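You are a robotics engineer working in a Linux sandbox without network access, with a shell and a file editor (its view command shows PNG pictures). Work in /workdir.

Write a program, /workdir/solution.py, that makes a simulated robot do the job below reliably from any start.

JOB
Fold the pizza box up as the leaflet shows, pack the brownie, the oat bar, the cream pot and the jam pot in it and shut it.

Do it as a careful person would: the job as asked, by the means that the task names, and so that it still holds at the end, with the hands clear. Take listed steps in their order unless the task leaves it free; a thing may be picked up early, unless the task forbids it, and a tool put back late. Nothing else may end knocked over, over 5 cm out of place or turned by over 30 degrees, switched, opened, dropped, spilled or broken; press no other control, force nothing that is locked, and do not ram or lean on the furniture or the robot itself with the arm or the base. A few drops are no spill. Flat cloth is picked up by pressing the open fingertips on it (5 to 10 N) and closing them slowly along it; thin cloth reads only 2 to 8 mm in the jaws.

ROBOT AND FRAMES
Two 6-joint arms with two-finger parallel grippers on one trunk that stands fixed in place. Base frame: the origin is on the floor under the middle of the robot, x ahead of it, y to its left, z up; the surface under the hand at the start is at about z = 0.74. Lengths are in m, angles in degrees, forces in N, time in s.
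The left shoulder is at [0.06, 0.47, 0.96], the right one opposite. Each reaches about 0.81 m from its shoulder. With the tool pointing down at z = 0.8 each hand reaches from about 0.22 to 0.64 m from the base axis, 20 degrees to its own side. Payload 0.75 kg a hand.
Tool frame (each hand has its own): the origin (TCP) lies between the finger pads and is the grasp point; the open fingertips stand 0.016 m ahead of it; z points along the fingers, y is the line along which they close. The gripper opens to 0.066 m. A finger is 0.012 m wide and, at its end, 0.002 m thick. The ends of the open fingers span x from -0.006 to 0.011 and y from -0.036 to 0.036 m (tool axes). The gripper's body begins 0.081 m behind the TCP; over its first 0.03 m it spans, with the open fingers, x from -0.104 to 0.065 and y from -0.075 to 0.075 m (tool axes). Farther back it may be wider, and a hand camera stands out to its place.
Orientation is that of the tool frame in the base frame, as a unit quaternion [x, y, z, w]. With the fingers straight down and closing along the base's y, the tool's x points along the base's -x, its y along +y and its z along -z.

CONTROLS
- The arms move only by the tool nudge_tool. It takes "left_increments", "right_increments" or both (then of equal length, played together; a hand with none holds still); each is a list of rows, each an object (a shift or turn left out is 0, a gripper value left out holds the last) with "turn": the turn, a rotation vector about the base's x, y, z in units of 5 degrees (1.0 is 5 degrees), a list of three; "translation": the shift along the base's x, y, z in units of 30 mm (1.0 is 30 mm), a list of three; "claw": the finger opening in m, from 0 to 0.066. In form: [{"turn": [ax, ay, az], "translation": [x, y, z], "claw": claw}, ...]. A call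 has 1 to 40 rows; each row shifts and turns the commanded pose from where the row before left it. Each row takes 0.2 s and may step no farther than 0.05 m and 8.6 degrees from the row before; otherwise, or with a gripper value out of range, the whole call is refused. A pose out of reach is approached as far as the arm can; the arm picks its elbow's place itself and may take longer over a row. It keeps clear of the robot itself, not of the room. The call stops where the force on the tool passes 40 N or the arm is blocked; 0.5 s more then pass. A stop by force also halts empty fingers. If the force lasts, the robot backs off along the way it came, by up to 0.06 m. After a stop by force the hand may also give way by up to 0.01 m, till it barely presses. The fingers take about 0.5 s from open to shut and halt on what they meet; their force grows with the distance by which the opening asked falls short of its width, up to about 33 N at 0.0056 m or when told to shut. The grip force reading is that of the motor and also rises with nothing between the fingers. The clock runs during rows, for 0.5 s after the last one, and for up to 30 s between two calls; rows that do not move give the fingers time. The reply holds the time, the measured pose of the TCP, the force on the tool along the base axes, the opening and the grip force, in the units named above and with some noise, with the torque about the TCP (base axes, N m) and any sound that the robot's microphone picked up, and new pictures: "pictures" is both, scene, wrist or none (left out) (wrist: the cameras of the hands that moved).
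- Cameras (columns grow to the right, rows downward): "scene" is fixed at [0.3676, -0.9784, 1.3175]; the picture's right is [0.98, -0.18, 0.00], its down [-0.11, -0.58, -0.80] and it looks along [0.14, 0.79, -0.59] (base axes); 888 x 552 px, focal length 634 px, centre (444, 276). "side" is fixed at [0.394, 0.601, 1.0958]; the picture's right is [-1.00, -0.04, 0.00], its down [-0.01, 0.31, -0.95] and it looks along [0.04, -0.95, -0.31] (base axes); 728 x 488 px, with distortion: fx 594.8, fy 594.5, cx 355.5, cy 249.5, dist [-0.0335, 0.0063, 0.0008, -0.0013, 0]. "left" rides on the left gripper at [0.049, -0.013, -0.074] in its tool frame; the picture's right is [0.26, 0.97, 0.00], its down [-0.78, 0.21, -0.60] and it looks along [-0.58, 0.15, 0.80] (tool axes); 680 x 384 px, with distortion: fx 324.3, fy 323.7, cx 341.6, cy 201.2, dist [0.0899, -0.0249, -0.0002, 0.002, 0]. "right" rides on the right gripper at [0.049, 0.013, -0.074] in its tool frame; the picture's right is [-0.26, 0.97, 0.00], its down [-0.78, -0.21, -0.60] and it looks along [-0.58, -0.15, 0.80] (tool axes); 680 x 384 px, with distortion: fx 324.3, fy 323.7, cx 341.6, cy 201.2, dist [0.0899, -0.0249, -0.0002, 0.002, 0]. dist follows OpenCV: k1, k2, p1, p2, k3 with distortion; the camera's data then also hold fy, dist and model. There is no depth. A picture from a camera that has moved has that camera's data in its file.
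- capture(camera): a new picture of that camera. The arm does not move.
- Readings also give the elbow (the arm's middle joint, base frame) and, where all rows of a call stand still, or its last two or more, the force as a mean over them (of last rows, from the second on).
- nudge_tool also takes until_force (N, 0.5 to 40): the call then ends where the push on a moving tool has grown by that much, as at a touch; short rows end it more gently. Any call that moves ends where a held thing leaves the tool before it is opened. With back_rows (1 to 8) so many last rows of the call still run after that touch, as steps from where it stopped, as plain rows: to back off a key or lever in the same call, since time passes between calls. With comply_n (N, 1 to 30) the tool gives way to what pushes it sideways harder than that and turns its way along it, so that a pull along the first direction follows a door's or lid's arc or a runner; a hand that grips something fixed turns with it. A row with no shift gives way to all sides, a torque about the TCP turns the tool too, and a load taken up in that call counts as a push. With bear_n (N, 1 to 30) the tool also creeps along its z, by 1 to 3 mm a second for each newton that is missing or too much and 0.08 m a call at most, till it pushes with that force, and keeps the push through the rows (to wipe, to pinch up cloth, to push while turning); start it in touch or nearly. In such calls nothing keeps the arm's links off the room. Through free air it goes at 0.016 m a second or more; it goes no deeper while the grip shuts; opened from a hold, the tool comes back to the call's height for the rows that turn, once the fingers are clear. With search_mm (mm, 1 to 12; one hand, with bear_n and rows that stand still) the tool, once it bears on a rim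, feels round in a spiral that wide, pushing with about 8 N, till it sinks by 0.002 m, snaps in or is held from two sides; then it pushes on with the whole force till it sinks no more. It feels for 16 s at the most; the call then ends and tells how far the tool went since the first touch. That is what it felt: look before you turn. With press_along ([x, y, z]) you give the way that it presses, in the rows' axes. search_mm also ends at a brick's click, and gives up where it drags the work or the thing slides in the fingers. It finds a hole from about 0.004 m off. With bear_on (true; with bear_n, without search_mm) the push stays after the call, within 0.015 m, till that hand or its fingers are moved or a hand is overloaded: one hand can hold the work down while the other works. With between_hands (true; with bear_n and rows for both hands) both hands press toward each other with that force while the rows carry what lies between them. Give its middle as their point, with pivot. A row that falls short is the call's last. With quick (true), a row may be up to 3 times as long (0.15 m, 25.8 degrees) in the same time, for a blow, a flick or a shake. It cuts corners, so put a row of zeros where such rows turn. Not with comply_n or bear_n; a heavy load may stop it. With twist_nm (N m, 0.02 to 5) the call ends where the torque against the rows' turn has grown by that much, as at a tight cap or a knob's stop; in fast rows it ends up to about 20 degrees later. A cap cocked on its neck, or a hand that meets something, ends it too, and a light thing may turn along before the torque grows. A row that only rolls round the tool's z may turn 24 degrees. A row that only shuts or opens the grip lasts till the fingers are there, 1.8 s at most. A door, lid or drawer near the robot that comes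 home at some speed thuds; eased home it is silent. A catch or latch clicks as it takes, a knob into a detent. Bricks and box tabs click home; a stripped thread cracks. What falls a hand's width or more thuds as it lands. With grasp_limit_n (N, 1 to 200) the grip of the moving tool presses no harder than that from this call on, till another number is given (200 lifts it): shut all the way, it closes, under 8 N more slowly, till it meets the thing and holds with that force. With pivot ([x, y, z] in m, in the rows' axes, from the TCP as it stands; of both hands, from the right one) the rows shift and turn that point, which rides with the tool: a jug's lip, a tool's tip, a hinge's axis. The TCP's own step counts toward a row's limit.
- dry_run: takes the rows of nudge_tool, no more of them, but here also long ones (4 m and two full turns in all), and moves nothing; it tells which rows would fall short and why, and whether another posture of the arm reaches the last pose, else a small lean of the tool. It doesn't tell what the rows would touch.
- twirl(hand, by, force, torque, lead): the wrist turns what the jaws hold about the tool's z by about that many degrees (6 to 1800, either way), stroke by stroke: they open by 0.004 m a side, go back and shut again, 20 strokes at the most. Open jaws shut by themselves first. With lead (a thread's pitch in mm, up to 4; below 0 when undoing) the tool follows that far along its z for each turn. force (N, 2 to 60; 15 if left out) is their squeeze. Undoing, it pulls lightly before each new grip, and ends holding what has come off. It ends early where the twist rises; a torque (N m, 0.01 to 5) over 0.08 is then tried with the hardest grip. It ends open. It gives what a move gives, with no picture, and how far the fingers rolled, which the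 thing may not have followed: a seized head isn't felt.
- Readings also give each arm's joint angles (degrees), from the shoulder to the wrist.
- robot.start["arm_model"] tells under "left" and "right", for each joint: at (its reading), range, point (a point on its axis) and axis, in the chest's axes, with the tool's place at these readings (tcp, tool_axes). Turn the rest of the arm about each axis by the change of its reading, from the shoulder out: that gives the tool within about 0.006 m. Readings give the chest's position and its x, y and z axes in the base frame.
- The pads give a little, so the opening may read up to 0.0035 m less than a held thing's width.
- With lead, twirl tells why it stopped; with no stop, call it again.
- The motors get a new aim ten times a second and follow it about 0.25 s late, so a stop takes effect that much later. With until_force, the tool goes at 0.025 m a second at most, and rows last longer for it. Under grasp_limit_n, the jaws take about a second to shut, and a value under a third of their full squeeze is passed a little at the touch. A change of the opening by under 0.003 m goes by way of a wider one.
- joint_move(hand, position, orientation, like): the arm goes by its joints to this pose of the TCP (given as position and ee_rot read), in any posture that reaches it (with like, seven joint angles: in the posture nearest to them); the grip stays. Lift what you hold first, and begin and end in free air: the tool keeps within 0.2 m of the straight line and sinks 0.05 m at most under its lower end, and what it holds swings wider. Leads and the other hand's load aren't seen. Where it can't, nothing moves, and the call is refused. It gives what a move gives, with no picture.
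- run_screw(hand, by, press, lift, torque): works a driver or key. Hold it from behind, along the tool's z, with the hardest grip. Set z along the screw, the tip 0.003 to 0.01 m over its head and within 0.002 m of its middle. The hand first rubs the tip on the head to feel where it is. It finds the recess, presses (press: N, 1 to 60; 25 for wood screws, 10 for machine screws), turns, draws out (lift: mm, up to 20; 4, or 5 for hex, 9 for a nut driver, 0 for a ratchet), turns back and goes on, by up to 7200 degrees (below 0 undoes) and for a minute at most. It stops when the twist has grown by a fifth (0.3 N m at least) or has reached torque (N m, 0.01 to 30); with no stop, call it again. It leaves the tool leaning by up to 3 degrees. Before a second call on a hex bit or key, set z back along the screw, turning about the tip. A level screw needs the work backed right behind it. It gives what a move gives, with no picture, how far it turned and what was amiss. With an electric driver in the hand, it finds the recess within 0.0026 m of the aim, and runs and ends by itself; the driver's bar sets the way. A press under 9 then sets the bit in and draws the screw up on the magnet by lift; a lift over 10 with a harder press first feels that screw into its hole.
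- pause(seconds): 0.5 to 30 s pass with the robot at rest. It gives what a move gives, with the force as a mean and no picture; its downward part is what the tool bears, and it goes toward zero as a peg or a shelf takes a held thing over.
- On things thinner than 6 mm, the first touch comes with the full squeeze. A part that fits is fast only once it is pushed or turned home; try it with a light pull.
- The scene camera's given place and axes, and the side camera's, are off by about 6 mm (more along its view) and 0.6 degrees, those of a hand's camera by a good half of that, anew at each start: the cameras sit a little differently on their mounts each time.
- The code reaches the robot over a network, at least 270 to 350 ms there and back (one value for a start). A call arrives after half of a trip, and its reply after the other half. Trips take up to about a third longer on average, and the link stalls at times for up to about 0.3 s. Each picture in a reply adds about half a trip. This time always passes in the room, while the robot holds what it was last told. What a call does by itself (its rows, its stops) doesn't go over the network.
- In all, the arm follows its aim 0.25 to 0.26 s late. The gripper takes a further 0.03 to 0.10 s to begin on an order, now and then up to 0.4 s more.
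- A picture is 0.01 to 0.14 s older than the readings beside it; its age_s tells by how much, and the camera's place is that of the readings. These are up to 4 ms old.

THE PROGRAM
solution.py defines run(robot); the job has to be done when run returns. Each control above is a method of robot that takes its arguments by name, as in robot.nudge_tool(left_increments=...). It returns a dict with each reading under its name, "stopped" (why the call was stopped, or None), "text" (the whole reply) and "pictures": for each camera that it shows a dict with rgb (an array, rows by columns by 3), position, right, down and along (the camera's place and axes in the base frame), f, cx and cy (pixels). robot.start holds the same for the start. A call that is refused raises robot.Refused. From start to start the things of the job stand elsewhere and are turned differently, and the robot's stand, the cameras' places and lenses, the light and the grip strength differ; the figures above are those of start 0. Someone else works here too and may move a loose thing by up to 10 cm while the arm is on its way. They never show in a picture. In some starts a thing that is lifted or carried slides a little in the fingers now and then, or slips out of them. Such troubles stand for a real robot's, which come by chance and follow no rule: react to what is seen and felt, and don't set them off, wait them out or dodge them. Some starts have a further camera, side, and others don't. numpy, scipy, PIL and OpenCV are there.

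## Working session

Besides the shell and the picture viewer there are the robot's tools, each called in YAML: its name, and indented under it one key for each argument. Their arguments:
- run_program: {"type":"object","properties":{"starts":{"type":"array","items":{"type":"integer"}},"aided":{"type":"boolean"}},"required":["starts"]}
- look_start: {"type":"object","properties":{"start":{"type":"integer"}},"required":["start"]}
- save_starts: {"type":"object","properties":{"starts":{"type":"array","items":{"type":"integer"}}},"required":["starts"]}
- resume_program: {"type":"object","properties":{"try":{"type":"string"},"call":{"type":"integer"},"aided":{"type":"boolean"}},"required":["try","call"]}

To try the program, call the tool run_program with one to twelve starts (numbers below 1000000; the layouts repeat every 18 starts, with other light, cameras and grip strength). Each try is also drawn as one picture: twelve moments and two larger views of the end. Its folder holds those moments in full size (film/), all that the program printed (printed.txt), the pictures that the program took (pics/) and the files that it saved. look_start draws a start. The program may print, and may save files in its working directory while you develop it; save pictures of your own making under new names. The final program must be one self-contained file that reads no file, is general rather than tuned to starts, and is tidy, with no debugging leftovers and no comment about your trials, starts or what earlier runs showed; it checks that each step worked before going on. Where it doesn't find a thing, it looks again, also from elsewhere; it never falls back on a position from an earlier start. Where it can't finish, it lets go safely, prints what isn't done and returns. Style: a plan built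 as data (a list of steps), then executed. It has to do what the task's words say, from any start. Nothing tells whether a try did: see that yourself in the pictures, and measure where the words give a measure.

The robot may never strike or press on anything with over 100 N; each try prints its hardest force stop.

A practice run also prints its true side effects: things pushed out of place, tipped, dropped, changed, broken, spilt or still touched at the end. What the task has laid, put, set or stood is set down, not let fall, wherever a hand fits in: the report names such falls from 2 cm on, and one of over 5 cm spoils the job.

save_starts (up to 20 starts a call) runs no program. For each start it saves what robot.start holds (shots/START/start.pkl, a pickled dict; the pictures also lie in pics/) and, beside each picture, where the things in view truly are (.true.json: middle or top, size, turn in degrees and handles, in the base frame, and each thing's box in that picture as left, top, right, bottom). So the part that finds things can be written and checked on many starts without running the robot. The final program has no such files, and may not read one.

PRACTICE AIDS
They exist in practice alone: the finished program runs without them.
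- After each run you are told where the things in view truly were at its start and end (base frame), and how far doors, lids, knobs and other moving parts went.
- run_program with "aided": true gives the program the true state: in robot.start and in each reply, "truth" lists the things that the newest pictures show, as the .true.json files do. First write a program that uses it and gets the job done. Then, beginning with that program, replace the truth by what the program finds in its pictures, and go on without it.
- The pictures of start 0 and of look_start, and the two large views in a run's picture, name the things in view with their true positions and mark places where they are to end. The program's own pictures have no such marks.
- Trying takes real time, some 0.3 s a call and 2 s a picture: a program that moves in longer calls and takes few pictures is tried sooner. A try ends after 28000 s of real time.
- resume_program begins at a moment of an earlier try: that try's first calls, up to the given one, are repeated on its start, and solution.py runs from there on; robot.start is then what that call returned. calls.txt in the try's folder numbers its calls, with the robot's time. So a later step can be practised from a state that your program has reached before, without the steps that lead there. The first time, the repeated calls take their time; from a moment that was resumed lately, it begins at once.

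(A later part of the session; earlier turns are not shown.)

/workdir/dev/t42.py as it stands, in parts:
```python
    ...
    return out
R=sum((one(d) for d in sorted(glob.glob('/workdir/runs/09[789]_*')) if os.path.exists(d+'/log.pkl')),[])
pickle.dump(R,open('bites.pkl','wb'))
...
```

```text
truly, parts that move: pizza box front wall turns from 90 (shut) to 0 (open) degrees: -0 at the start, -0.2 to 91.2 on the way, 89.3 at the end; pizza box wall top turns from 90 (shut) to 0 (open) degrees: -0 at the start, -0 to 110.5 on the way, 93.7 at the end; pizza box right front ear turns from 90 (shut) to 0 (open) degrees: -0 at the start, -27.9 to 141.9 on the way, 89.5 at the end; pizza box inner wall turns from 90 (shut) to 0 (open) degrees: 0 at the start, -1.1 to 109.4 on the way, 85.4 at the end; pizza box right side turns from 90 (shut) to 0 (open) degrees: 0 at the start, 0 to 146.5 on the way, 89.6 at the end; pizza box left front ear turns from 90 (shut) to 0 (open) degrees: -0 at the start, -24.1 to 132.5 on the way, 89.5 at the end; pizza box left side turns from 90 (shut) to 0 (open) degrees: 0 at the start, 0 to 144.6 on the way, 89.6 at the end; pizza box back wall turns from 90 (shut) to 0 (open) degrees: -0 at the start, -0.8 to 90.6 on the way, 87.2 at the end
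MARK 875 shut_ t=1749
END BW=87 FW=89 IW=85 LBE=89 LFE=90 LW=90 LS=90 lid=94 LF=85 RBE=89 RFE=90 RW=96 RS=90 WT=94 box=[ 400. -202.  741.] -173.0 tilt=0

start 77: the program ran to its end; ended at 1741 s after 854 calls; force stops 1, the hardest at 40 N; side effects: snack cream was dropped, not set down; cream pot was let fall 5 cm into its place; picture: runs/100_start77/film.png
truly, at the start (base frame, m): pizza box middle [0.423, -0.178, 0.741], turned 151.0 degrees; brownie middle [0.442, 0.25, 0.757], turned 4.0 degrees; pizza box inside top [0.422, -0.179, 0.743], turned 151.0 degrees; oat bar middle [0.535, 0.247, 0.755], turned 87.0 degrees; cream pot middle [0.443, 0.14, 0.755], turned 0.0 degrees; jam pot middle [0.533, 0.14, 0.755], turned 0.0 degrees; pizza box right side middle [0.328, -0.125, 0.741], turned to 0.0 degrees (shut 90.0, open 0.0); pizza box right front ear middle [0.385, -0.024, 0.741], turned to 0.0 degrees (shut 90.0, open 0.0); snack tray middle [0.487, 0.195, 0.742], turned 0.0 degrees; pizza box front wall middle [0.478, -0.079, 0.741], turned to -0.0 degrees (shut 90.0, open 0.0); pizza box wall top middle [0.49, -0.057, 0.741], turned to -0.0 degrees (shut 90.0, open 0.0); pizza box inner wall middle [0.502, -0.036, 0.741], turned to 0.0 degrees (shut 90.0, open 0.0); pizza box right back ear middle [0.273, -0.223, 0.741], turned to 0.0 degrees (shut 90.0, open 0.0); pizza box back wall middle [0.367, -0.277, 0.741], turned to -0.0 degrees (shut 90.0, open 0.0); pizza box left side middle [0.517, -0.231, 0.741], turned to 0.0 degrees (shut 90.0, open 0.0); pizza box left front ear middle [0.573, -0.13, 0.741], turned to -0.0 degrees (shut 90.0, open 0.0)
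truly, at the end (base frame, m): pizza box middle [0.4, -0.203, 0.741], turned -173.0 degrees; brownie middle [0.432, -0.239, 0.755], turned 6.0 degrees; pizza box inside top [0.4, -0.205, 0.743], turned -173.0 degrees; oat bar middle [0.429, -0.167, 0.753], turned 96.0 degrees; cream pot middle [0.336, -0.156, 0.763], turned -80.0 degrees; jam pot middle [0.369, -0.168, 0.753], turned 9.0 degrees; pizza box lid flap middle [0.425, -0.416, 0.925], turned to 68.3 degrees (shut 90.0, open 0.0); pizza box right lid wing middle [0.339, -0.373, 0.853], turned to 96.3 degrees (shut 90.0, open 0.0); pizza box lid middle [0.42, -0.376, 0.841], turned to 13.2 degrees (shut 90.0, open 0.0); pizza box left lid wing middle [0.5, -0.354, 0.853], turned to 90.3 degrees (shut 90.0, open 0.0); snack tray middle [0.488, 0.195, 0.742], turned 0.0 degrees; pizza box right back ear middle [0.349, -0.299, 0.763], turned to 86.9 degrees (shut 90.0, open 0.0); pizza box wall top middle [0.39, -0.115, 0.784], turned to 94.5 degrees (shut 90.0, open 0.0); pizza box back wall middle [0.413, -0.31, 0.756], turned to 41.4 degrees (shut 90.0, open 0.0); pizza box left front ear middle [0.449, -0.108, 0.763], turned to 89.5 degrees (shut 90.0, open 0.0); pizza box front wall middle [0.389, -0.112, 0.763], turned to 89.4 degrees (shut 90.0, open 0.0)
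truly, parts that move: pizza box right side turns from 90 (shut) to 0 (open) degrees: 0 at the start, 0 to 143.6 on the way, 89.7 at the end; pizza box right front ear turns from 90 (shut) to 0 (open) degrees: 0 at the start, -21.5 to 137.6 on the way, 89.5 at the end; pizza box front wall turns from 90 (shut) to 0 (open) degrees: -0 at the start, -0.3 to 94 on the way, 89.4 at the end; pizza box wall top turns from 90 (shut) to 0 (open) degrees: -0 at the start, -0 to 107.1 on the way, 94.5 at the end; pizza box inner wall turns from 90 (shut) to 0 (open) degrees: 0 at the start, 0 to 110.1 on the way, 84.5 at the end; pizza box right back ear turns from 90 (shut) to 0 (open) degrees: 0 at the start, -21.5 to 146.5 on the way, 86.9 at the end; pizza box back wall turns from 90 (shut) to 0 (open) degrees: -0 at the start, -0.8 to 42.8 on the way, 41.4 at the end; pizza box left side turns from 90 (shut) to 0 (open) degrees: 0 at the start, 0 to 143.7 on the way, 89.7 at the end
TROUBLE 853 pack cream pot the cream pot is not to be seen
END BW=41 FW=89 IW=84 LBE=89 LFE=90 LW=90 LS=90 lid=13 LF=68 RBE=87 RFE=90 RW=96 RS=90 WT=94 box=[ 400. -203.  741.] -173.0 tilt=0

start 78: the program ran to its end; ended at 1619 s after 782 calls; force stops 2, the hardest at 42 N; side effects: oat bar was let fall 3 cm into its place; picture: runs/100_start78/film.png
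truly, at the start (base frame, m): pizza box middle [0.422, -0.286, 0.741], turned 169.0 degrees; brownie middle [0.453, 0.117, 0.757], turned 1.0 degrees; pizza box inside top [0.421, -0.288, 0.743], turned 169.0 degrees; oat bar middle [0.546, 0.11, 0.755], turned 84.0 degrees; cream pot middle [0.448, 0.007, 0.755], turned -3.0 degrees; jam pot middle [0.537, 0.003, 0.755], turned -3.0 degrees; pizza box front wall middle [0.444, -0.175, 0.741], turned to -0.0 degrees (shut 90.0, open 0.0); pizza box right side middle [0.316, -0.265, 0.741], turned to 0.0 degrees (shut 90.0, open 0.0); pizza box wall top middle [0.449, -0.151, 0.741], turned to 0.0 degrees (shut 90.0, open 0.0); pizza box right front ear middle [0.338, -0.152, 0.741], turned to -0.0 degrees (shut 90.0, open 0.0); pizza box inner wall middle [0.454, -0.127, 0.741], turned to 0.0 degrees (shut 90.0, open 0.0); pizza box left side middle [0.528, -0.308, 0.741], turned to 0.0 degrees (shut 90.0, open 0.0); pizza box back wall middle [0.399, -0.397, 0.741], turned to -0.0 degrees (shut 90.0, open 0.0); pizza box left front ear middle [0.55, -0.195, 0.741], turned to -0.0 degrees (shut 90.0, open 0.0); pizza box right back ear middle [0.294, -0.376, 0.741], turned to 0.0 degrees (shut 90.0, open 0.0); pizza box left back ear middle [0.505, -0.418, 0.741], turned to 0.0 degrees (shut 90.0, open 0.0)
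truly, at the end (base frame, m): pizza box middle [0.397, -0.206, 0.742], turned -173.0 degrees; brownie middle [0.428, -0.246, 0.755], turned 96.0 degrees; pizza box inside top [0.397, -0.208, 0.743], turned -173.0 degrees; oat bar middle [0.345, -0.085, 0.773], turned 114.0 degrees; cream pot middle [0.448, 0.007, 0.755], turned -3.0 degrees; jam pot middle [0.537, 0.003, 0.755], turned -3.0 degrees; pizza box wall top middle [0.386, -0.118, 0.784], turned to 95.0 degrees (shut 90.0, open 0.0); pizza box right front ear middle [0.327, -0.125, 0.763], turned to 89.5 degrees (shut 90.0, open 0.0); pizza box front wall middle [0.386, -0.115, 0.763], turned to 89.4 degrees (shut 90.0, open 0.0); pizza box inner wall middle [0.387, -0.122, 0.763], turned to 84.0 degrees (shut 90.0, open 0.0); pizza box left front ear middle [0.445, -0.111, 0.763], turned to 89.5 degrees (shut 90.0, open 0.0); pizza box right side middle [0.311, -0.216, 0.763], turned to 89.8 degrees (shut 90.0, open 0.0); pizza box left side middle [0.483, -0.196, 0.763], turned to 89.8 degrees (shut 90.0, open 0.0); snack tray middle [0.495, 0.06, 0.742], turned -3.0 degrees; pizza box right back ear middle [0.346, -0.302, 0.763], turned to 88.2 degrees (shut 90.0, open 0.0); pizza box left back ear middle [0.469, -0.287, 0.763], turned to 87.7 degrees (shut 90.0, open 0.0)
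truly, parts that move: pizza box front wall turns from 90 (shut) to 0 (open) degrees: -0 at the start, -0.2 to 95.8 on the way, 89.4 at the end; pizza box right side turns from 90 (shut) to 0 (open) degrees: 0 at the start, 0 to 145.7 on the way, 89.8 at the end; pizza box wall top turns from 90 (shut) to 0 (open) degrees: 0 at the start, -0.1 to 112.4 on the way, 95 at the end; pizza box right front ear turns from 90 (shut) to 0 (open) degrees: -0 at the start, -27.1 to 136.9 on the way, 89.5 at the end; pizza box inner wall turns from 90 (shut) to 0 (open) degrees: 0 at the start, -1.1 to 107.9 on the way, 84 at the end; pizza box left side turns from 90 (shut) to 0 (open) degrees: 0 at the start, 0 to 145.9 on the way, 89.8 at the end; pizza box back wall turns from 90 (shut) to 0 (open) degrees: -0 at the start, -0.3 to 42.7 on the way, 40.4 at the end; pizza box left front ear turns from 90 (shut) to 0 (open) degrees: -0 at the start, -27.3 to 132.7 on the way, 89.5 at the end
TROUBLE 781 pack oat bar the oat bar does not get into the box
END BW=40 FW=89 IW=84 LBE=88 LFE=90 LW=90 LS=90 lid=13 LF=74 RBE=88 RFE=90 RW=96 RS=90 WT=95 box=[ 397. -206.  742.] -173.0 tilt=0

start 79: the program ran to its end; ended at 1869 s after 925 calls; force stops 5, the hardest at 43 N; side effects: none; picture: runs/100_start79/film.png
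truly, at the start (base frame, m): pizza box middle [0.506, -0.222, 0.741], turned 178.0 degrees; brownie middle [0.403, 0.198, 0.757], turned 91.0 degrees; pizza box inside top [0.506, -0.223, 0.743], turned 178.0 degrees; oat bar middle [0.411, 0.291, 0.755], turned 174.0 degrees; cream pot middle [0.513, 0.192, 0.755], turned 87.0 degrees; jam pot middle [0.517, 0.282, 0.755], turned 87.0 degrees; snack tray middle [0.46, 0.24, 0.742], turned 87.0 degrees; pizza box right front ear middle [0.403, -0.102, 0.741], turned to -0.0 degrees (shut 90.0, open 0.0); blue tea towel middle [0.4, 0.544, 0.767], its own corners [[0.459, 0.624, 0.75], [0.409, 0.577, 0.745], [0.318, 0.462, 0.746], [0.435, 0.555, 0.773]], 19% lying open; pizza box right side middle [0.398, -0.217, 0.741], turned to 0.0 degrees (shut 90.0, open 0.0); pizza box wall top middle [0.512, -0.084, 0.741], turned to -0.0 degrees (shut 90.0, open 0.0); pizza box inner wall middle [0.513, -0.059, 0.741], turned to 0.0 degrees (shut 90.0, open 0.0); pizza box front wall middle [0.511, -0.108, 0.741], turned to -0.0 degrees (shut 90.0, open 0.0); green napkin middle [0.535, 0.566, 0.76], its own corners [[0.551, 0.626, 0.745], [0.578, 0.543, 0.745], [0.515, 0.459, 0.751], [0.437, 0.6, 0.768]], 31% lying open; laundry tray middle [0.535, 0.57, 0.762], turned -90.0 degrees; pizza box right back ear middle [0.394, -0.33, 0.741], turned to 0.0 degrees (shut 90.0, open 0.0)
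truly, at the end (base frame, m): pizza box middle [0.393, -0.204, 0.741], turned -173.0 degrees; brownie middle [0.424, -0.236, 0.755], turned -173.0 degrees; pizza box inside top [0.393, -0.205, 0.743], turned -173.0 degrees; oat bar middle [0.421, -0.162, 0.753], turned 97.0 degrees; cream pot middle [0.359, -0.239, 0.753], turned 5.0 degrees; jam pot middle [0.357, -0.164, 0.753], turned 93.0 degrees; blue tea towel middle [0.4, 0.544, 0.767], its own corners [[0.459, 0.624, 0.75], [0.409, 0.577, 0.745], [0.318, 0.462, 0.746], [0.435, 0.555, 0.773]], 19% lying open; pizza box right back ear middle [0.341, -0.299, 0.763], turned to 89.3 degrees (shut 90.0, open 0.0); green napkin middle [0.535, 0.566, 0.76], its own corners [[0.551, 0.626, 0.745], [0.578, 0.543, 0.745], [0.515, 0.459, 0.751], [0.437, 0.6, 0.768]], 31% lying open; pizza box back wall middle [0.404, -0.296, 0.763], turned to 87.2 degrees (shut 90.0, open 0.0); laundry tray middle [0.535, 0.57, 0.762], turned -90.0 degrees; pizza box left back ear middle [0.465, -0.284, 0.763], turned to 89.3 degrees (shut 90.0, open 0.0); pizza box right lid wing middle [0.314, -0.218, 0.765], turned to 96.8 degrees (shut 90.0, open 0.0); pizza box lid middle [0.393, -0.211, 0.782], turned to 94.5 degrees (shut 90.0, open 0.0); pizza box right side middle [0.307, -0.214, 0.763], turned to 89.6 degrees (shut 90.0, open 0.0); pizza box left lid wing middle [0.474, -0.199, 0.765], turned to 90.2 degrees (shut 90.0, open 0.0)
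truly, parts that move: pizza box right front ear turns from 90 (shut) to 0 (open) degrees: -0 at the start, -27.9 to 140.2 on the way, 89.5 at the end; pizza box right side turns from 90 (shut) to 0 (open) degrees: 0 at the start, 0 to 146.3 on the way, 89.6 at the end; pizza box wall top turns from 90 (shut) to 0 (open) degrees: -0 at the start, -0 to 114.1 on the way, 93.6 at the end; pizza box inner wall turns from 90 (shut) to 0 (open) degrees: 0 at the start, -1.2 to 107.3 on the way, 85.5 at the end; pizza box front wall turns from 90 (shut) to 0 (open) degrees: -0 at the start, -0.2 to 95.8 on the way, 89.3 at the end; pizza box right back ear turns from 90 (shut) to 0 (open) degrees: 0 at the start, -27.9 to 148.1 on the way, 89.3 at the end; pizza box right lid wing turns from 90 (shut) to 0 (open) degrees: 0 at the start, 0 to 163 on the way, 96.8 at the end; pizza box lid turns from 90 (shut) to 0 (open) degrees: 0 at the start, -0.9 to 94.5 on the way, 94.5 at the end
MARK 923 shut_ t=1857
END BW=87 FW=89 IW=86 LBE=89 LFE=90 LW=90 LS=90 lid=94 LF=85 RBE=89 RFE=90 RW=97 RS=90 WT=94 box=[ 393. -204.  741.] -173.0 tilt=0

start 81: the program ran to its end; ended at 1769 s after 866 calls; force stops 1, the hardest at 41 N; side effects: none; picture: runs/100_start81/film.png
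truly, at the start (base frame, m): pizza box middle [0.337, -0.196, 0.741], turned -149.0 degrees; brownie middle [0.372, 0.185, 0.757], turned -2.0 degrees; pizza box inside top [0.338, -0.197, 0.743], turned -149.0 degrees; oat bar middle [0.465, 0.173, 0.755], turned 81.0 degrees; cream pot middle [0.362, 0.076, 0.755], turned -6.0 degrees; jam pot middle [0.451, 0.067, 0.755], turned -6.0 degrees; pizza box front wall middle [0.278, -0.099, 0.741], turned to -0.0 degrees (shut 90.0, open 0.0); pizza box wall top middle [0.265, -0.078, 0.741], turned to 0.0 degrees (shut 90.0, open 0.0); pizza box left front ear middle [0.369, -0.041, 0.741], turned to -0.0 degrees (shut 90.0, open 0.0); pizza box left side middle [0.429, -0.14, 0.741], turned to 0.0 degrees (shut 90.0, open 0.0); pizza box inner wall middle [0.252, -0.057, 0.741], turned to 0.0 degrees (shut 90.0, open 0.0); pizza box right side middle [0.245, -0.252, 0.741], turned to 0.0 degrees (shut 90.0, open 0.0); snack tray middle [0.412, 0.126, 0.742], turned -6.0 degrees; pizza box back wall middle [0.396, -0.293, 0.741], turned to -0.0 degrees (shut 90.0, open 0.0); pizza box left back ear middle [0.488, -0.236, 0.741], turned to 0.0 degrees (shut 90.0, open 0.0); pizza box right back ear middle [0.304, -0.348, 0.741], turned to 0.0 degrees (shut 90.0, open 0.0)
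truly, at the end (base frame, m): pizza box middle [0.396, -0.2, 0.741], turned -172.0 degrees; brownie middle [0.427, -0.237, 0.755], turned 7.0 degrees; pizza box inside top [0.396, -0.202, 0.743], turned -172.0 degrees; oat bar middle [0.422, -0.16, 0.753], turned 97.0 degrees; cream pot middle [0.359, -0.236, 0.753], turned -58.0 degrees; jam pot middle [0.36, -0.161, 0.763], turned 36.0 degrees; green napkin middle [0.435, 0.466, 0.76], its own corners [[0.451, 0.526, 0.745], [0.478, 0.443, 0.745], [0.415, 0.359, 0.751], [0.337, 0.5, 0.768]], 31% lying open; blue tea towel middle [0.3, 0.444, 0.767], its own corners [[0.359, 0.524, 0.75], [0.309, 0.477, 0.745], [0.218, 0.362, 0.746], [0.335, 0.455, 0.773]], 19% lying open; laundry tray middle [0.435, 0.47, 0.762], turned -90.0 degrees; pizza box right back ear middle [0.346, -0.296, 0.763], turned to 89.3 degrees (shut 90.0, open 0.0); pizza box back wall middle [0.408, -0.292, 0.763], turned to 87.0 degrees (shut 90.0, open 0.0); yellow bar cloth middle [0.569, 0.452, 0.762], its own corners [[0.607, 0.558, 0.767], [0.582, 0.429, 0.745], [0.562, 0.33, 0.786], [0.483, 0.493, 0.77]], 33% lying open; pizza box left back ear middle [0.469, -0.28, 0.763], turned to 89.3 degrees (shut 90.0, open 0.0); pizza box lid middle [0.396, -0.207, 0.787], turned to 91.6 degrees (shut 90.0, open 0.0); pizza box right lid wing middle [0.317, -0.215, 0.77], turned to 98.9 degrees (shut 90.0, open 0.0); pizza box right side middle [0.31, -0.212, 0.763], turned to 89.6 degrees (shut 90.0, open 0.0)
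truly, parts that move: pizza box front wall turns from 90 (shut) to 0 (open) degrees: -0 at the start, -0.2 to 92.9 on the way, 89.3 at the end; pizza box wall top turns from 90 (shut) to 0 (open) degrees: 0 at the start, 0 to 114 on the way, 93.7 at the end; pizza box left front ear turns from 90 (shut) to 0 (open) degrees: -0 at the start, -27.9 to 131.9 on the way, 89.5 at the end; pizza box left side turns from 90 (shut) to 0 (open) degrees: 0 at the start, 0 to 146.3 on the way, 89.6 at the end; pizza box inner wall turns from 90 (shut) to 0 (open) degrees: 0 at the start, -1.1 to 105 on the way, 85.3 at the end; pizza box right side turns from 90 (shut) to 0 (open) degrees: 0 at the start, 0 to 146.9 on the way, 89.6 at the end; pizza box back wall turns from 90 (shut) to 0 (open) degrees: -0 at the start, -0.3 to 90.6 on the way, 87 at the end; pizza box left back ear turns from 90 (shut) to 0 (open) degrees: 0 at the start, -27.9 to 149.9 on the way, 89.3 at the end
MARK 864 shut_ t=1757
END BW=87 FW=89 IW=85 LBE=89 LFE=90 LW=90 LS=90 lid=92 LF=88 RBE=89 RFE=90 RW=99 RS=90 WT=94 box=[ 396. -200.  741.] -172.0 tilt=0

start 82: the program ran to its end; ended at 1888 s after 918 calls; force stops 2, the hardest at 40 N; side effects: oat bar was let fall 5 cm into its place; picture: runs/100_start82/film.png
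truly, at the start (base frame, m): pizza box middle [0.468, -0.289, 0.741], turned -161.0 degrees; brownie middle [0.47, 0.213, 0.757], turned -19.0 degrees; pizza box inside top [0.469, -0.29, 0.743], turned -161.0 degrees; oat bar middle [0.554, 0.174, 0.755], turned 64.0 degrees; cream pot middle [0.427, 0.112, 0.755], turned -23.0 degrees; jam pot middle [0.51, 0.077, 0.755], turned -23.0 degrees; snack tray middle [0.49, 0.145, 0.742], turned -23.0 degrees; blue tea towel middle [0.45, 0.394, 0.767], its own corners [[0.509, 0.474, 0.75], [0.459, 0.427, 0.745], [0.368, 0.312, 0.746], [0.485, 0.405, 0.773]], 19% lying open; pizza box right front ear middle [0.328, -0.215, 0.741], turned to -0.0 degrees (shut 90.0, open 0.0); pizza box inner wall middle [0.415, -0.135, 0.741], turned to 0.0 degrees (shut 90.0, open 0.0); pizza box wall top middle [0.423, -0.158, 0.741], turned to 0.0 degrees (shut 90.0, open 0.0); pizza box front wall middle [0.431, -0.182, 0.741], turned to -0.0 degrees (shut 90.0, open 0.0); pizza box right side middle [0.366, -0.324, 0.741], turned to 0.0 degrees (shut 90.0, open 0.0); green napkin middle [0.585, 0.416, 0.76], its own corners [[0.601, 0.476, 0.745], [0.628, 0.393, 0.745], [0.565, 0.309, 0.751], [0.487, 0.45, 0.768]], 31% lying open; pizza box left front ear middle [0.532, -0.144, 0.741], turned to -0.0 degrees (shut 90.0, open 0.0); laundry tray middle [0.585, 0.42, 0.762], turned -90.0 degrees
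truly, at the end (base frame, m): pizza box middle [0.4, -0.203, 0.741], turned -173.0 degrees; brownie middle [0.432, -0.239, 0.755], turned 6.0 degrees; pizza box inside top [0.4, -0.204, 0.743], turned -173.0 degrees; oat bar middle [0.428, -0.169, 0.753], turned 99.0 degrees; cream pot middle [0.362, -0.239, 0.753], turned -77.0 degrees; jam pot middle [0.364, -0.163, 0.753], turned -17.0 degrees; blue tea towel middle [0.45, 0.394, 0.767], its own corners [[0.509, 0.474, 0.75], [0.459, 0.427, 0.745], [0.368, 0.312, 0.746], [0.485, 0.405, 0.773]], 19% lying open; pizza box right back ear middle [0.348, -0.298, 0.763], turned to 89.3 degrees (shut 90.0, open 0.0); pizza box back wall middle [0.41, -0.295, 0.763], turned to 87.2 degrees (shut 90.0, open 0.0); pizza box left back ear middle [0.472, -0.283, 0.763], turned to 89.3 degrees (shut 90.0, open 0.0); pizza box lid middle [0.4, -0.21, 0.783], turned to 94.0 degrees (shut 90.0, open 0.0); pizza box right lid wing middle [0.32, -0.217, 0.766], turned to 96.0 degrees (shut 90.0, open 0.0); pizza box right side middle [0.313, -0.213, 0.763], turned to 89.6 degrees (shut 90.0, open 0.0); green napkin middle [0.585, 0.416, 0.76], its own corners [[0.601, 0.476, 0.745], [0.628, 0.393, 0.745], [0.565, 0.309, 0.751], [0.487, 0.45, 0.768]], 31% lying open; laundry tray middle [0.585, 0.42, 0.762], turned -90.0 degrees; pizza box left lid wing middle [0.481, -0.197, 0.766], turned to 90.2 degrees (shut 90.0, open 0.0)
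truly, parts that move: pizza box right front ear turns from 90 (shut) to 0 (open) degrees: -0 at the start, -27.2 to 138.1 on the way, 89.5 at the end; pizza box inner wall turns from 90 (shut) to 0 (open) degrees: 0 at the start, -1 to 108.6 on the way, 85.3 at the end; pizza box wall top turns from 90 (shut) to 0 (open) degrees: 0 at the start, 0 to 113.5 on the way, 93.8 at the end; pizza box front wall turns from 90 (shut) to 0 (open) degrees: -0 at the start, -0.2 to 94 on the way, 89.3 at the end; pizza box right side turns from 90 (shut) to 0 (open) degrees: 0 at the start, 0 to 145.7 on the way, 89.6 at the end; pizza box left front ear turns from 90 (shut) to 0 (open) degrees: -0 at the start, -24.9 to 128.3 on the way, 89.5 at the end; pizza box left side turns from 90 (shut) to 0 (open) degrees: 0 at the start, 0 to 145.3 on the way, 89.6 at the end; pizza box right back ear turns from 90 (shut) to 0 (open) degrees: 0 at the start, -27.1 to 147.6 on the way, 89.3 at the end
MARK 916 shut_ t=1877
END BW=87 FW=89 IW=85 LBE=89 LFE=90 LW=90 LS=90 lid=94 LF=86 RBE=89 RFE=90 RW=96 RS=90 WT=94 box=[ 400. -203.  741.] -173.0 tilt=0

start 41: the program ran to its end; ended at 1640 s after 810 calls; force stops 0; side effects: snack cream was dropped, not set down; cream pot was let fall 5 cm into its place; picture: runs/100_start41/film.png
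truly, at the start (base frame, m): pizza box middle [0.423, -0.178, 0.741], turned 151.0 degrees; brownie middle [0.442, 0.25, 0.757], turned 4.0 degrees; pizza box inside top [0.422, -0.179, 0.743], turned 151.0 degrees; oat bar middle [0.535, 0.247, 0.755], turned 87.0 degrees; cream pot middle [0.443, 0.14, 0.755], turned 0.0 degrees; jam pot middle [0.533, 0.14, 0.755], turned 0.0 degrees; snack tray middle [0.487, 0.195, 0.742], turned 0.0 degrees; pizza box right side middle [0.328, -0.125, 0.741], turned to 0.0 degrees (shut 90.0, open 0.0); blue tea towel middle [0.4, 0.544, 0.767], its own corners [[0.459, 0.624, 0.75], [0.409, 0.577, 0.745], [0.318, 0.462, 0.746], [0.435, 0.555, 0.773]], 19% lying open; pizza box right front ear middle [0.385, -0.024, 0.741], turned to 0.0 degrees (shut 90.0, open 0.0); pizza box right back ear middle [0.273, -0.223, 0.741], turned to 0.0 degrees (shut 90.0, open 0.0); green napkin middle [0.535, 0.566, 0.76], its own corners [[0.551, 0.626, 0.745], [0.578, 0.543, 0.745], [0.515, 0.459, 0.751], [0.437, 0.6, 0.768]], 31% lying open; pizza box front wall middle [0.478, -0.079, 0.741], turned to -0.0 degrees (shut 90.0, open 0.0); pizza box back wall middle [0.367, -0.277, 0.741], turned to -0.0 degrees (shut 90.0, open 0.0); laundry tray middle [0.535, 0.57, 0.762], turned -90.0 degrees; pizza box wall top middle [0.49, -0.057, 0.741], turned to -0.0 degrees (shut 90.0, open 0.0)
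truly, at the end (base frame, m): pizza box middle [0.395, -0.199, 0.741], turned -172.0 degrees; brownie middle [0.429, -0.235, 0.755], turned 7.0 degrees; pizza box inside top [0.395, -0.201, 0.743], turned -172.0 degrees; oat bar middle [0.422, -0.162, 0.753], turned 97.0 degrees; cream pot middle [0.338, -0.207, 0.763], turned -53.0 degrees; jam pot middle [0.359, -0.162, 0.753], turned 7.0 degrees; pizza box lid flap middle [0.424, -0.417, 0.921], turned to 71.2 degrees (shut 90.0, open 0.0); pizza box right lid wing middle [0.337, -0.374, 0.851], turned to 96.9 degrees (shut 90.0, open 0.0); pizza box lid middle [0.418, -0.374, 0.838], turned to 11.7 degrees (shut 90.0, open 0.0); pizza box left lid wing middle [0.498, -0.352, 0.851], turned to 89.8 degrees (shut 90.0, open 0.0); snack tray middle [0.487, 0.195, 0.742], turned 0.0 degrees; pizza box wall top middle [0.383, -0.111, 0.784], turned to 95.0 degrees (shut 90.0, open 0.0); pizza box right back ear middle [0.345, -0.296, 0.763], turned to 86.2 degrees (shut 90.0, open 0.0); pizza box left front ear middle [0.442, -0.103, 0.763], turned to 89.5 degrees (shut 90.0, open 0.0); pizza box front wall middle [0.383, -0.108, 0.763], turned to 89.3 degrees (shut 90.0, open 0.0); pizza box back wall middle [0.409, -0.306, 0.756], turned to 40.8 degrees (shut 90.0, open 0.0)
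truly, parts that move: pizza box right side turns from 90 (shut) to 0 (open) degrees: 0 at the start, 0 to 143.6 on the way, 89.8 at the end; pizza box right front ear turns from 90 (shut) to 0 (open) degrees: 0 at the start, -21.1 to 136.5 on the way, 89.5 at the end; pizza box right back ear turns from 90 (shut) to 0 (open) degrees: 0 at the start, -21.1 to 145.5 on the way, 86.2 at the end; pizza box front wall turns from 90 (shut) to 0 (open) degrees: -0 at the start, -0.2 to 95.3 on the way, 89.3 at the end; pizza box back wall turns from 90 (shut) to 0 (open) degrees: -0 at the start, -1.3 to 42.3 on the way, 40.8 at the end; pizza box wall top turns from 90 (shut) to 0 (open) degrees: -0 at the start, -0 to 112.5 on the way, 95 at the end; pizza box lid turns from 90 (shut) to 0 (open) degrees: -0 at the start, -0.9 to 29.7 on the way, 11.7 at the end; pizza box left lid wing turns from 90 (shut) to 0 (open) degrees: 0 at the start, 0 to 162.3 on the way, 89.8 at the end
TROUBLE 809 pack cream pot the cream pot is not to be seen
END BW=41 FW=89 IW=84 LBE=88 LFE=90 LW=90 LS=90 lid=12 LF=71 RBE=86 RFE=90 RW=97 RS=90 WT=95 box=[ 395. -199.  741.] -172.0 tilt=0

start 49: the program ran to its end; ended at 1663 s after 818 calls; force stops 1, the hardest at 40 N; side effects: cream pot was let fall 3 cm into its place; picture: runs/100_start49/film.png
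truly, at the start (base frame, m): pizza box middle [0.431, -0.146, 0.741], turned -169.0 degrees; brownie middle [0.351, 0.262, 0.757], turned 71.0 degrees; pizza box inside top [0.432, -0.147, 0.743], turned -169.0 degrees; oat bar middle [0.39, 0.347, 0.755], turned 154.0 degrees; cream pot middle [0.452, 0.219, 0.755], turned 67.0 degrees; jam pot middle [0.487, 0.301, 0.755], turned 67.0 degrees; pizza box right front ear middle [0.303, -0.054, 0.741], turned to -0.0 degrees (shut 90.0, open 0.0); snack tray middle [0.419, 0.282, 0.742], turned 67.0 degrees; blue tea towel middle [0.35, 0.544, 0.767], its own corners [[0.409, 0.624, 0.75], [0.359, 0.577, 0.745], [0.268, 0.462, 0.746], [0.385, 0.555, 0.773]], 19% lying open; pizza box wall top middle [0.404, -0.01, 0.741], turned to 0.0 degrees (shut 90.0, open 0.0); pizza box front wall middle [0.409, -0.035, 0.741], turned to -0.0 degrees (shut 90.0, open 0.0); pizza box inner wall middle [0.399, 0.014, 0.741], turned to 0.0 degrees (shut 90.0, open 0.0); green napkin middle [0.485, 0.566, 0.76], its own corners [[0.501, 0.626, 0.745], [0.528, 0.543, 0.745], [0.465, 0.459, 0.751], [0.387, 0.6, 0.768]], 31% lying open; pizza box right side middle [0.325, -0.167, 0.741], turned to 0.0 degrees (shut 90.0, open 0.0); laundry tray middle [0.485, 0.57, 0.762], turned -90.0 degrees; yellow bar cloth middle [0.619, 0.552, 0.762], its own corners [[0.657, 0.658, 0.767], [0.632, 0.529, 0.745], [0.612, 0.43, 0.786], [0.533, 0.593, 0.77]], 33% lying open
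truly, at the end (base frame, m): pizza box middle [0.402, -0.206, 0.742], turned -173.0 degrees; brownie middle [0.433, -0.243, 0.755], turned 96.0 degrees; pizza box inside top [0.402, -0.208, 0.743], turned -173.0 degrees; oat bar middle [0.428, -0.169, 0.753], turned 96.0 degrees; cream pot middle [0.345, -0.217, 0.763], turned -24.0 degrees; jam pot middle [0.368, -0.171, 0.754], turned 74.0 degrees; pizza box lid flap middle [0.428, -0.423, 0.922], turned to 73.9 degrees (shut 90.0, open 0.0); pizza box right lid wing middle [0.341, -0.38, 0.851], turned to 93.7 degrees (shut 90.0, open 0.0); pizza box lid middle [0.423, -0.381, 0.839], turned to 12.3 degrees (shut 90.0, open 0.0); pizza box left lid wing middle [0.503, -0.36, 0.851], turned to 90.3 degrees (shut 90.0, open 0.0); pizza box right back ear middle [0.351, -0.303, 0.763], turned to 86.9 degrees (shut 90.0, open 0.0); pizza box wall top middle [0.391, -0.119, 0.784], turned to 95.1 degrees (shut 90.0, open 0.0); pizza box back wall middle [0.415, -0.314, 0.756], turned to 40.7 degrees (shut 90.0, open 0.0); pizza box left front ear middle [0.45, -0.111, 0.763], turned to 89.5 degrees (shut 90.0, open 0.0); pizza box front wall middle [0.39, -0.115, 0.763], turned to 89.3 degrees (shut 90.0, open 0.0); snack tray middle [0.419, 0.282, 0.742], turned 67.0 degrees
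truly, parts that move: pizza box right front ear turns from 90 (shut) to 0 (open) degrees: -0 at the start, -27.7 to 137.8 on the way, 89.5 at the end; pizza box wall top turns from 90 (shut) to 0 (open) degrees: 0 at the start, 0 to 113.5 on the way, 95.1 at the end; pizza box front wall turns from 90 (shut) to 0 (open) degrees: -0 at the start, -0.2 to 95.4 on the way, 89.3 at the end; pizza box inner wall turns from 90 (shut) to 0 (open) degrees: 0 at the start, -1.1 to 107.3 on the way, 84 at the end; pizza box right side turns from 90 (shut) to 0 (open) degrees: 0 at the start, 0 to 146 on the way, 89.8 at the end; pizza box right lid wing turns from 90 (shut) to 0 (open) degrees: 0 at the start, 0 to 158.3 on the way, 93.7 at the end; pizza box right back ear turns from 90 (shut) to 0 (open) degrees: 0 at the start, -27.7 to 146.5 on the way, 86.9 at the end; pizza box lid turns from 90 (shut) to 0 (open) degrees: 0 at the start, -0.9 to 30.9 on the way, 12.3 at the end
TROUBLE 817 pack cream pot the cream pot is not to be seen
END BW=41 FW=89 IW=84 LBE=89 LFE=90 LW=90 LS=90 lid=12 LF=74 RBE=87 RFE=90 RW=94 RS=90 WT=95 box=[ 402. -206.  742.] -173.0 tilt=0

start 52: the program ran to its end; ended at 1830 s after 943 calls; force stops 3, the hardest at 43 N; side effects: none; picture: runs/100_start52/film.png
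truly, at the start (base frame, m): pizza box middle [0.453, -0.215, 0.741], turned 176.0 degrees; brownie middle [0.514, 0.201, 0.757], turned 171.0 degrees; pizza box inside top [0.453, -0.217, 0.743], turned 176.0 degrees; oat bar middle [0.425, 0.225, 0.755], turned -106.0 degrees; cream pot middle [0.54, 0.308, 0.755], turned 167.0 degrees; jam pot middle [0.452, 0.329, 0.755], turned 167.0 degrees; pizza box right front ear middle [0.354, -0.092, 0.741], turned to -0.0 degrees (shut 90.0, open 0.0); pizza box inner wall middle [0.465, -0.053, 0.741], turned to 0.0 degrees (shut 90.0, open 0.0); pizza box wall top middle [0.463, -0.078, 0.741], turned to -0.0 degrees (shut 90.0, open 0.0); pizza box front wall middle [0.461, -0.103, 0.741], turned to -0.0 degrees (shut 90.0, open 0.0); pizza box right side middle [0.345, -0.207, 0.741], turned to 0.0 degrees (shut 90.0, open 0.0); pizza box left front ear middle [0.569, -0.109, 0.741], turned to -0.0 degrees (shut 90.0, open 0.0); pizza box right back ear middle [0.337, -0.32, 0.741], turned to 0.0 degrees (shut 90.0, open 0.0); pizza box left side middle [0.561, -0.224, 0.741], turned to 0.0 degrees (shut 90.0, open 0.0); snack tray middle [0.483, 0.265, 0.742], turned 167.0 degrees; pizza box back wall middle [0.444, -0.328, 0.741], turned to -0.0 degrees (shut 90.0, open 0.0)
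truly, at the end (base frame, m): pizza box middle [0.396, -0.199, 0.741], turned -173.0 degrees; brownie middle [0.428, -0.231, 0.755], turned -175.0 degrees; pizza box inside top [0.396, -0.201, 0.743], turned -173.0 degrees; oat bar middle [0.423, -0.16, 0.753], turned -84.0 degrees; cream pot middle [0.358, -0.235, 0.753], turned 84.0 degrees; jam pot middle [0.36, -0.16, 0.753], turned 173.0 degrees; blue tea towel middle [0.4, 0.544, 0.767], its own corners [[0.459, 0.624, 0.75], [0.409, 0.577, 0.745], [0.318, 0.462, 0.746], [0.435, 0.555, 0.773]], 19% lying open; pizza box right back ear middle [0.345, -0.294, 0.763], turned to 89.3 degrees (shut 90.0, open 0.0); green napkin middle [0.535, 0.566, 0.76], its own corners [[0.551, 0.626, 0.745], [0.578, 0.543, 0.745], [0.515, 0.459, 0.751], [0.437, 0.6, 0.768]], 31% lying open; laundry tray middle [0.535, 0.57, 0.762], turned -90.0 degrees; pizza box back wall middle [0.407, -0.291, 0.763], turned to 87.2 degrees (shut 90.0, open 0.0); pizza box left back ear middle [0.469, -0.28, 0.763], turned to 89.3 degrees (shut 90.0, open 0.0); pizza box lid middle [0.397, -0.206, 0.783], turned to 93.9 degrees (shut 90.0, open 0.0); pizza box right lid wing middle [0.317, -0.213, 0.766], turned to 95.5 degrees (shut 90.0, open 0.0); pizza box right side middle [0.31, -0.21, 0.763], turned to 89.3 degrees (shut 90.0, open 0.0); snack tray middle [0.483, 0.265, 0.742], turned 167.0 degrees
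truly, parts that move: pizza box right front ear turns from 90 (shut) to 0 (open) degrees: -0 at the start, -27.9 to 137.2 on the way, 89.5 at the end; pizza box inner wall turns from 90 (shut) to 0 (open) degrees: 0 at the start, 0 to 109.9 on the way, 87.9 at the end; pizza box wall top turns from 90 (shut) to 0 (open) degrees: -0 at the start, -0.1 to 111.1 on the way, 91.1 at the end; pizza box front wall turns from 90 (shut) to 0 (open) degrees: -0 at the start, -0.2 to 92.9 on the way, 89.3 at the end; pizza box right side turns from 90 (shut) to 0 (open) degrees: 0 at the start, 0 to 146.5 on the way, 89.3 at the end; pizza box left front ear turns from 90 (shut) to 0 (open) degrees: -0 at the start, -23.5 to 130.4 on the way, 89.5 at the end; pizza box right back ear turns from 90 (shut) to 0 (open) degrees: 0 at the start, -27.9 to 145.3 on the way, 89.3 at the end; pizza box left side turns from 90 (shut) to 0 (open) degrees: 0 at the start, 0 to 144.4 on the way, 89.3 at the end
MARK 941 shut_ t=1819
END BW=87 FW=89 IW=88 LBE=89 LFE=90 LW=90 LS=89 lid=94 LF=86 RBE=89 RFE=90 RW=96 RS=89 WT=91 box=[ 396. -199.  741.] -173.0 tilt=0

start 56: the program ran to its end; ended at 1575 s after 750 calls; force stops 1, the hardest at 40 N; side effects: oat bar was let fall 3 cm into its place; picture: runs/100_start56/film.png
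truly, at the start (base frame, m): pizza box middle [0.492, -0.311, 0.741], turned 145.0 degrees; brownie middle [0.452, 0.082, 0.757], turned 147.0 degrees; pizza box inside top [0.491, -0.313, 0.743], turned 145.0 degrees; oat bar middle [0.38, 0.141, 0.755], turned -130.0 degrees; cream pot middle [0.519, 0.17, 0.755], turned 143.0 degrees; jam pot middle [0.447, 0.224, 0.755], turned 143.0 degrees; pizza box back wall middle [0.427, -0.404, 0.741], turned to -0.0 degrees (shut 90.0, open 0.0); pizza box right side middle [0.403, -0.249, 0.741], turned to 0.0 degrees (shut 90.0, open 0.0); pizza box left side middle [0.58, -0.374, 0.741], turned to 0.0 degrees (shut 90.0, open 0.0); pizza box front wall middle [0.557, -0.219, 0.741], turned to -0.0 degrees (shut 90.0, open 0.0); pizza box right back ear middle [0.339, -0.342, 0.741], turned to 0.0 degrees (shut 90.0, open 0.0); pizza box left back ear middle [0.516, -0.466, 0.741], turned to 0.0 degrees (shut 90.0, open 0.0); pizza box wall top middle [0.571, -0.198, 0.741], turned to -0.0 degrees (shut 90.0, open 0.0); pizza box right front ear middle [0.47, -0.155, 0.741], turned to -0.0 degrees (shut 90.0, open 0.0); pizza box left front ear middle [0.646, -0.279, 0.741], turned to -0.0 degrees (shut 90.0, open 0.0); pizza box inner wall middle [0.585, -0.178, 0.741], turned to 0.0 degrees (shut 90.0, open 0.0)
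truly, at the end (base frame, m): pizza box middle [0.401, -0.204, 0.742], turned -173.0 degrees; brownie middle [0.432, -0.235, 0.755], turned -174.0 degrees; pizza box inside top [0.402, -0.205, 0.743], turned -173.0 degrees; oat bar middle [0.395, -0.15, 0.781], turned 104.0 degrees; cream pot middle [0.519, 0.17, 0.755], turned 143.0 degrees; jam pot middle [0.447, 0.224, 0.755], turned 143.0 degrees; pizza box lid flap middle [0.427, -0.411, 0.921], turned to 72.9 degrees (shut 90.0, open 0.0); pizza box right lid wing middle [0.342, -0.375, 0.845], turned to 96.6 degrees (shut 90.0, open 0.0); pizza box lid middle [0.423, -0.378, 0.834], turned to 33.5 degrees (shut 90.0, open 0.0); pizza box left lid wing middle [0.502, -0.355, 0.845], turned to 90.4 degrees (shut 90.0, open 0.0); snack tray middle [0.449, 0.153, 0.742], turned 143.0 degrees; pizza box right back ear middle [0.351, -0.3, 0.763], turned to 87.7 degrees (shut 90.0, open 0.0); pizza box wall top middle [0.391, -0.116, 0.784], turned to 95.0 degrees (shut 90.0, open 0.0); pizza box left front ear middle [0.45, -0.109, 0.763], turned to 89.5 degrees (shut 90.0, open 0.0); pizza box front wall middle [0.39, -0.113, 0.763], turned to 89.4 degrees (shut 90.0, open 0.0); pizza box back wall middle [0.415, -0.314, 0.751], turned to 25.4 degrees (shut 90.0, open 0.0)
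truly, parts that move: pizza box back wall turns from 90 (shut) to 0 (open) degrees: -0 at the start, -1.4 to 26.1 on the way, 25.4 at the end; pizza box right side turns from 90 (shut) to 0 (open) degrees: 0 at the start, 0 to 145.9 on the way, 90.3 at the end; pizza box left side turns from 90 (shut) to 0 (open) degrees: 0 at the start, 0 to 145.7 on the way, 89.8 at the end; pizza box front wall turns from 90 (shut) to 0 (open) degrees: -0 at the start, -0.2 to 94.5 on the way, 89.4 at the end; pizza box right back ear turns from 90 (shut) to 0 (open) degrees: 0 at the start, -27.5 to 148.2 on the way, 87.7 at the end; pizza box left back ear turns from 90 (shut) to 0 (open) degrees: 0 at the start, -26.7 to 150.4 on the way, 88.4 at the end; pizza box wall top turns from 90 (shut) to 0 (open) degrees: -0 at the start, -0.1 to 110.6 on the way, 95 at the end; pizza box right front ear turns from 90 (shut) to 0 (open) degrees: -0 at the start, -27.5 to 136.9 on the way, 89.5 at the end
TROUBLE 749 pack oat bar the oat bar is not to be seen
END BW=25 FW=89 IW=84 LBE=88 LFE=90 LW=90 LS=90 lid=34 LF=73 RBE=88 RFE=90 RW=97 RS=90 WT=95 box=[ 401. -204.  742.] -173.0 tilt=0
```

```bash
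cd /workdir/dev; cp -r src old/src_100; sed -i "s#runs/09\[789\]_\*#runs/100_*#" t42.py; python3 t42.py; for s in 73 82 75 78 56; do echo == $s; sed -n '/DROPPED/,$p' ../runs/100_start$s/dev.log | grep -v "  see" | head -11 | cut -c1-150; done
```

```text
('FW', 0) 12 [6, 8, 8, 8, 8, 9, 9, 9, 9, 11, 12, 14]
('FW', 1) 15 [1, 1, 2, 2, 3, 3, 4, 4, 5, 7, 8, 11, 11, 15, 18]
('FW', 2) 4 [2, 2, 4, 4]
('LF', 0) 12 [1, 1, 1, 1, 2, 2, 3, 3, 3, 4, 4, 5]
('LF', 1) 12 [1, 1, 2, 2, 2, 2, 2, 2, 3, 3, 4, 4]
('LS', 0) 11 [1, 1, 1, 2, 2, 2, 3, 3, 3, 4, 19]
('LS', 1) 13 [1, 3, 3, 4, 5, 6, 6, 6, 7, 8, 12, 26, 27]
('LS', 2) 10 [4, 4, 5, 5, 5, 6, 6, 7, 8, 10]
('LW', 0) 12 [2, 2, 3, 3, 4, 4, 4, 4, 5, 6, 8, 13]
('LW', 1) 12 [2, 2, 2, 2, 3, 3, 4, 4, 4, 5, 5, 6]
('RS', 0) 12 [0, 0, 0, 0, 0, 1, 1, 1, 1, 1, 2, 4]
('RS', 1) 14 [0, 1, 1, 1, 1, 1, 2, 2, 2, 2, 4, 4, 4, 6]
('RS', 2) 18 [0, 0, 1, 1, 1, 2, 2, 2, 3, 4, 4, 5, 5, 10, 15, 16, 19, 22]
('RW', 0) 12 [0, 0, 0, 0, 0, 1, 1, 1, 1, 1, 1, 1]
('RW', 1) 12 [0, 0, 0, 0, 0, 0, 1, 1, 1, 1, 1, 1]
('WT', 0) 12 [1, 1, 1, 2, 3, 4, 4, 4, 4, 4, 4, 10]
('WT', 1) 23 [1, 1, 1, 1, 1, 1, 1, 2, 3, 3, 3, 3, 4, 4, 4, 4, 5, 5, 5, 6, 7, 8, 9]
== 73
DROPPED 710 [ 31.  -47.3  83.5]
  NOTCARRIED 712 True
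  spot 713 pack jam pot r jam pot 100 1.30 [ 366. -159.  746.] e=[ 5.6 -7. ] eyaw=-7 z=753 tilt=0 inbox=[ 31. -50.]
  spot 717 pack jam pot r jam pot 100 1.42 [ 366. -160.  746.] e=[ 5.6 -8. ] eyaw=-7 z=753 tilt=0 inbox=[ 31. -49.]
  spot 719 pack jam pot r jam pot 50 1.17 [ 366. -160.  746.] e=[ 5.6 -8. ] eyaw=-7 z=753 tilt=0 inbox=[ 31. -49.]
  spot 721 pack jam pot r jam pot 50 1.42 [ 365. -160.  746.] e=[ 4.6 -8. ] eyaw=-7 z=753 tilt=0 inbox=[ 32. -49.]
  GAUGE 721 jam pot [ 365.1 -160.   756.5] [ 360. -152.  753.] 0
  spot 725 pack jam pot r jam pot 100 1.44 [ 365. -160.  746.] e=[ 5.1 -8. ] eyaw=-7 z=753 tilt=0 inbox=[ 31. -49.]
  carry 725 right jam pot tilt 0 room 10 t=1465
  spot 730 pack jam pot r jam pot 50 1.27 [ 365. -160.  746.] e=[ 5.1 -8. ] eyaw=-7 z=753 tilt=0 inbox=[ 31. -49.]
  spot 745 pack jam pot r jam pot 100 1.43 [ 368. -165.  744.] e=[ 5.7 -6.6] eyaw=-6 z=753 tilt=0 inbox=[ 29. -44.]
== 82
DROPPED 696 [-26.3 -43.5  84.7]
  NOTCARRIED 698 True
  spot 699 pack oat bar r oat bar 100 0.52 [ 425. -163.  746.] e=[ 0.8 -0.8] eyaw=-1 z=753 tilt=0 inbox=[-26. -41.]
  spot 703 pack oat bar r oat bar 100 0.66 [ 424. -159.  746.] e=[-0.2  3.2] eyaw=-1 z=753 tilt=0 inbox=[-25. -44.]
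  spot 705 pack oat bar r oat bar 50 0.48 [ 426. -158.  746.] e=[1.8 4.2] eyaw=-1 z=753 tilt=0 inbox=[-28. -45.]
  spot 707 pack oat bar r oat bar 50 0.53 [ 424. -160.  746.] e=[-0.2  2.2] eyaw=-1 z=753 tilt=0 inbox=[-25. -43.]
  GAUGE 707 oat bar [ 424.8 -158.8  755.5] [ 424. -162.  753.] 0
  spot 711 pack oat bar r oat bar 100 0.63 [ 427. -158.  746.] e=[2.8 4.2] eyaw=-5 z=753 tilt=0 inbox=[-28. -45.]
  carry 711 right oat bar tilt 0 room 15 t=1497
  spot 713 pack oat bar r oat bar 50 0.50 [ 424. -159.  746.] e=[-0.2  3.2] eyaw=-1 z=753 tilt=0 inbox=[-25. -45.]
719 pack oat bar r p=[-27.8 -45.4  67.6] d=[ 0.4 -0.2  2.6] dr=[0.2 0.4 0.3] F=[-3. -3.  0.] w=20.8 g=0 stopped in row 2 (right hand): the held thing 
== 75
DROPPED 682 [  32.3 -113.7   80.6]
  NOTCARRIED 684 True
  spot 685 pack oat bar r oat bar 100 0.59 [ 355. -100.  745.] e=[  3.4 -10.6] eyaw=-1 z=774 tilt=46 inbox=[  36. -112.]
  spot 689 pack oat bar r oat bar 100 0.44 [347. -80. 745.] e=[-4.6  9.4] eyaw=-5 z=774 tilt=46 inbox=[  41. -133.]
  spot 693 pack oat bar r oat bar 100 0.48 [366. -78. 745.] e=[14.4 11.4] eyaw=87 z=774 tilt=46 inbox=[  22. -133.]
  spot 697 pack oat bar r oat bar 100 0.62 [361. -97. 745.] e=[ 9.4 -7.6] eyaw=16 z=774 tilt=46 inbox=[  29. -115.]
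  spot 701 pack oat bar r oat bar 100 0.45 [346. -80. 745.] e=[-5.6  9.4] eyaw=-1 z=774 tilt=46 inbox=[  42. -133.]
  spot 705 pack oat bar r oat bar 100 0.50 [366. -79. 745.] e=[14.4 10.4] eyaw=87 z=774 tilt=46 inbox=[  22. -132.]
  spot 709 pack oat bar r oat bar 100 0.61 [360. -97. 745.] e=[ 8.4 -7.6] eyaw=16 z=774 tilt=46 inbox=[  30. -115.]
  spot 713 pack oat bar r oat bar 100 0.46 [346. -81. 745.] e=[-5.6  8.4] eyaw=-1 z=774 tilt=46 inbox=[  42. -132.]
  spot 717 pack oat bar r oat bar 100 0.49 [366. -79. 745.] e=[14.4 10.4] eyaw=87 z=774 tilt=46 inbox=[  22. -132.]
== 78
DROPPED 711 [  31.6 -118.1   79.9]
  NOTCARRIED 713 True
  spot 714 pack oat bar r oat bar 100 0.65 [346. -75. 745.] e=[ 1.4 10.4] eyaw=-0 z=773 tilt=42 inbox=[  39. -137.]
  spot 718 pack oat bar r oat bar 100 0.50 [356. -90. 745.] e=[11.4 -4.6] eyaw=5 z=773 tilt=42 inbox=[  31. -121.]
  spot 720 pack oat bar r oat bar 50 0.38 [349. -93. 745.] e=[ 4.4 -7.6] eyaw=-2 z=773 tilt=42 inbox=[  38. -119.]
  spot 722 pack oat bar r oat bar 50 0.58 [351. -77. 745.] e=[6.4 8.4] eyaw=12 z=773 tilt=42 inbox=[  34. -134.]
  GAUGE 722 oat bar [351.4 -89.  777. ] [345. -85. 773.] 42
  spot 726 pack oat bar r oat bar 100 0.48 [347. -77. 767.] e=[2.4 8. ] eyaw=-1 z=773 tilt=42 inbox=[  38. -135.]
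  carry 726 right oat bar tilt 0 room 32 t=1483
  spot 731 pack oat bar r oat bar 50 0.41 [ 358. -102.  767.] e=[ 13.4 -17. ] eyaw=-3 z=773 tilt=42 inbox=[  30. -109.]
  NOTCARRIED 732 True
== 56
DROPPED 719 [  5.9 -81.7  82.1]
  NOTCARRIED 721 True
  spot 722 pack oat bar r oat bar 100 0.17 [ 386. -151.  745.] 
  spot 724 pack oat bar r oat bar 260 0.10 [ 402. -137.  745.] 
  spot 727 pack oat bar l oat bar 260 0.00 [567. 475. 745.] 
  spot 729 pack oat bar l oat bar 260 0.11 [ 399. -152.  745.] 
  spot 731 pack oat bar l oat bar 260 0.03 [618. 465. 745.] 
  spot 733 pack oat bar l oat bar 260 0.09 [618. 403. 745.] 
  spot 736 pack oat bar r oat bar 260 0.13 [ 411. -142.  745.] 
  spot 738 pack oat bar r oat bar 260 0.11 [ 402. -141.  745.] 
  spot 741 pack oat bar l oat bar 260 0.00 [537. 421. 745.] 
```

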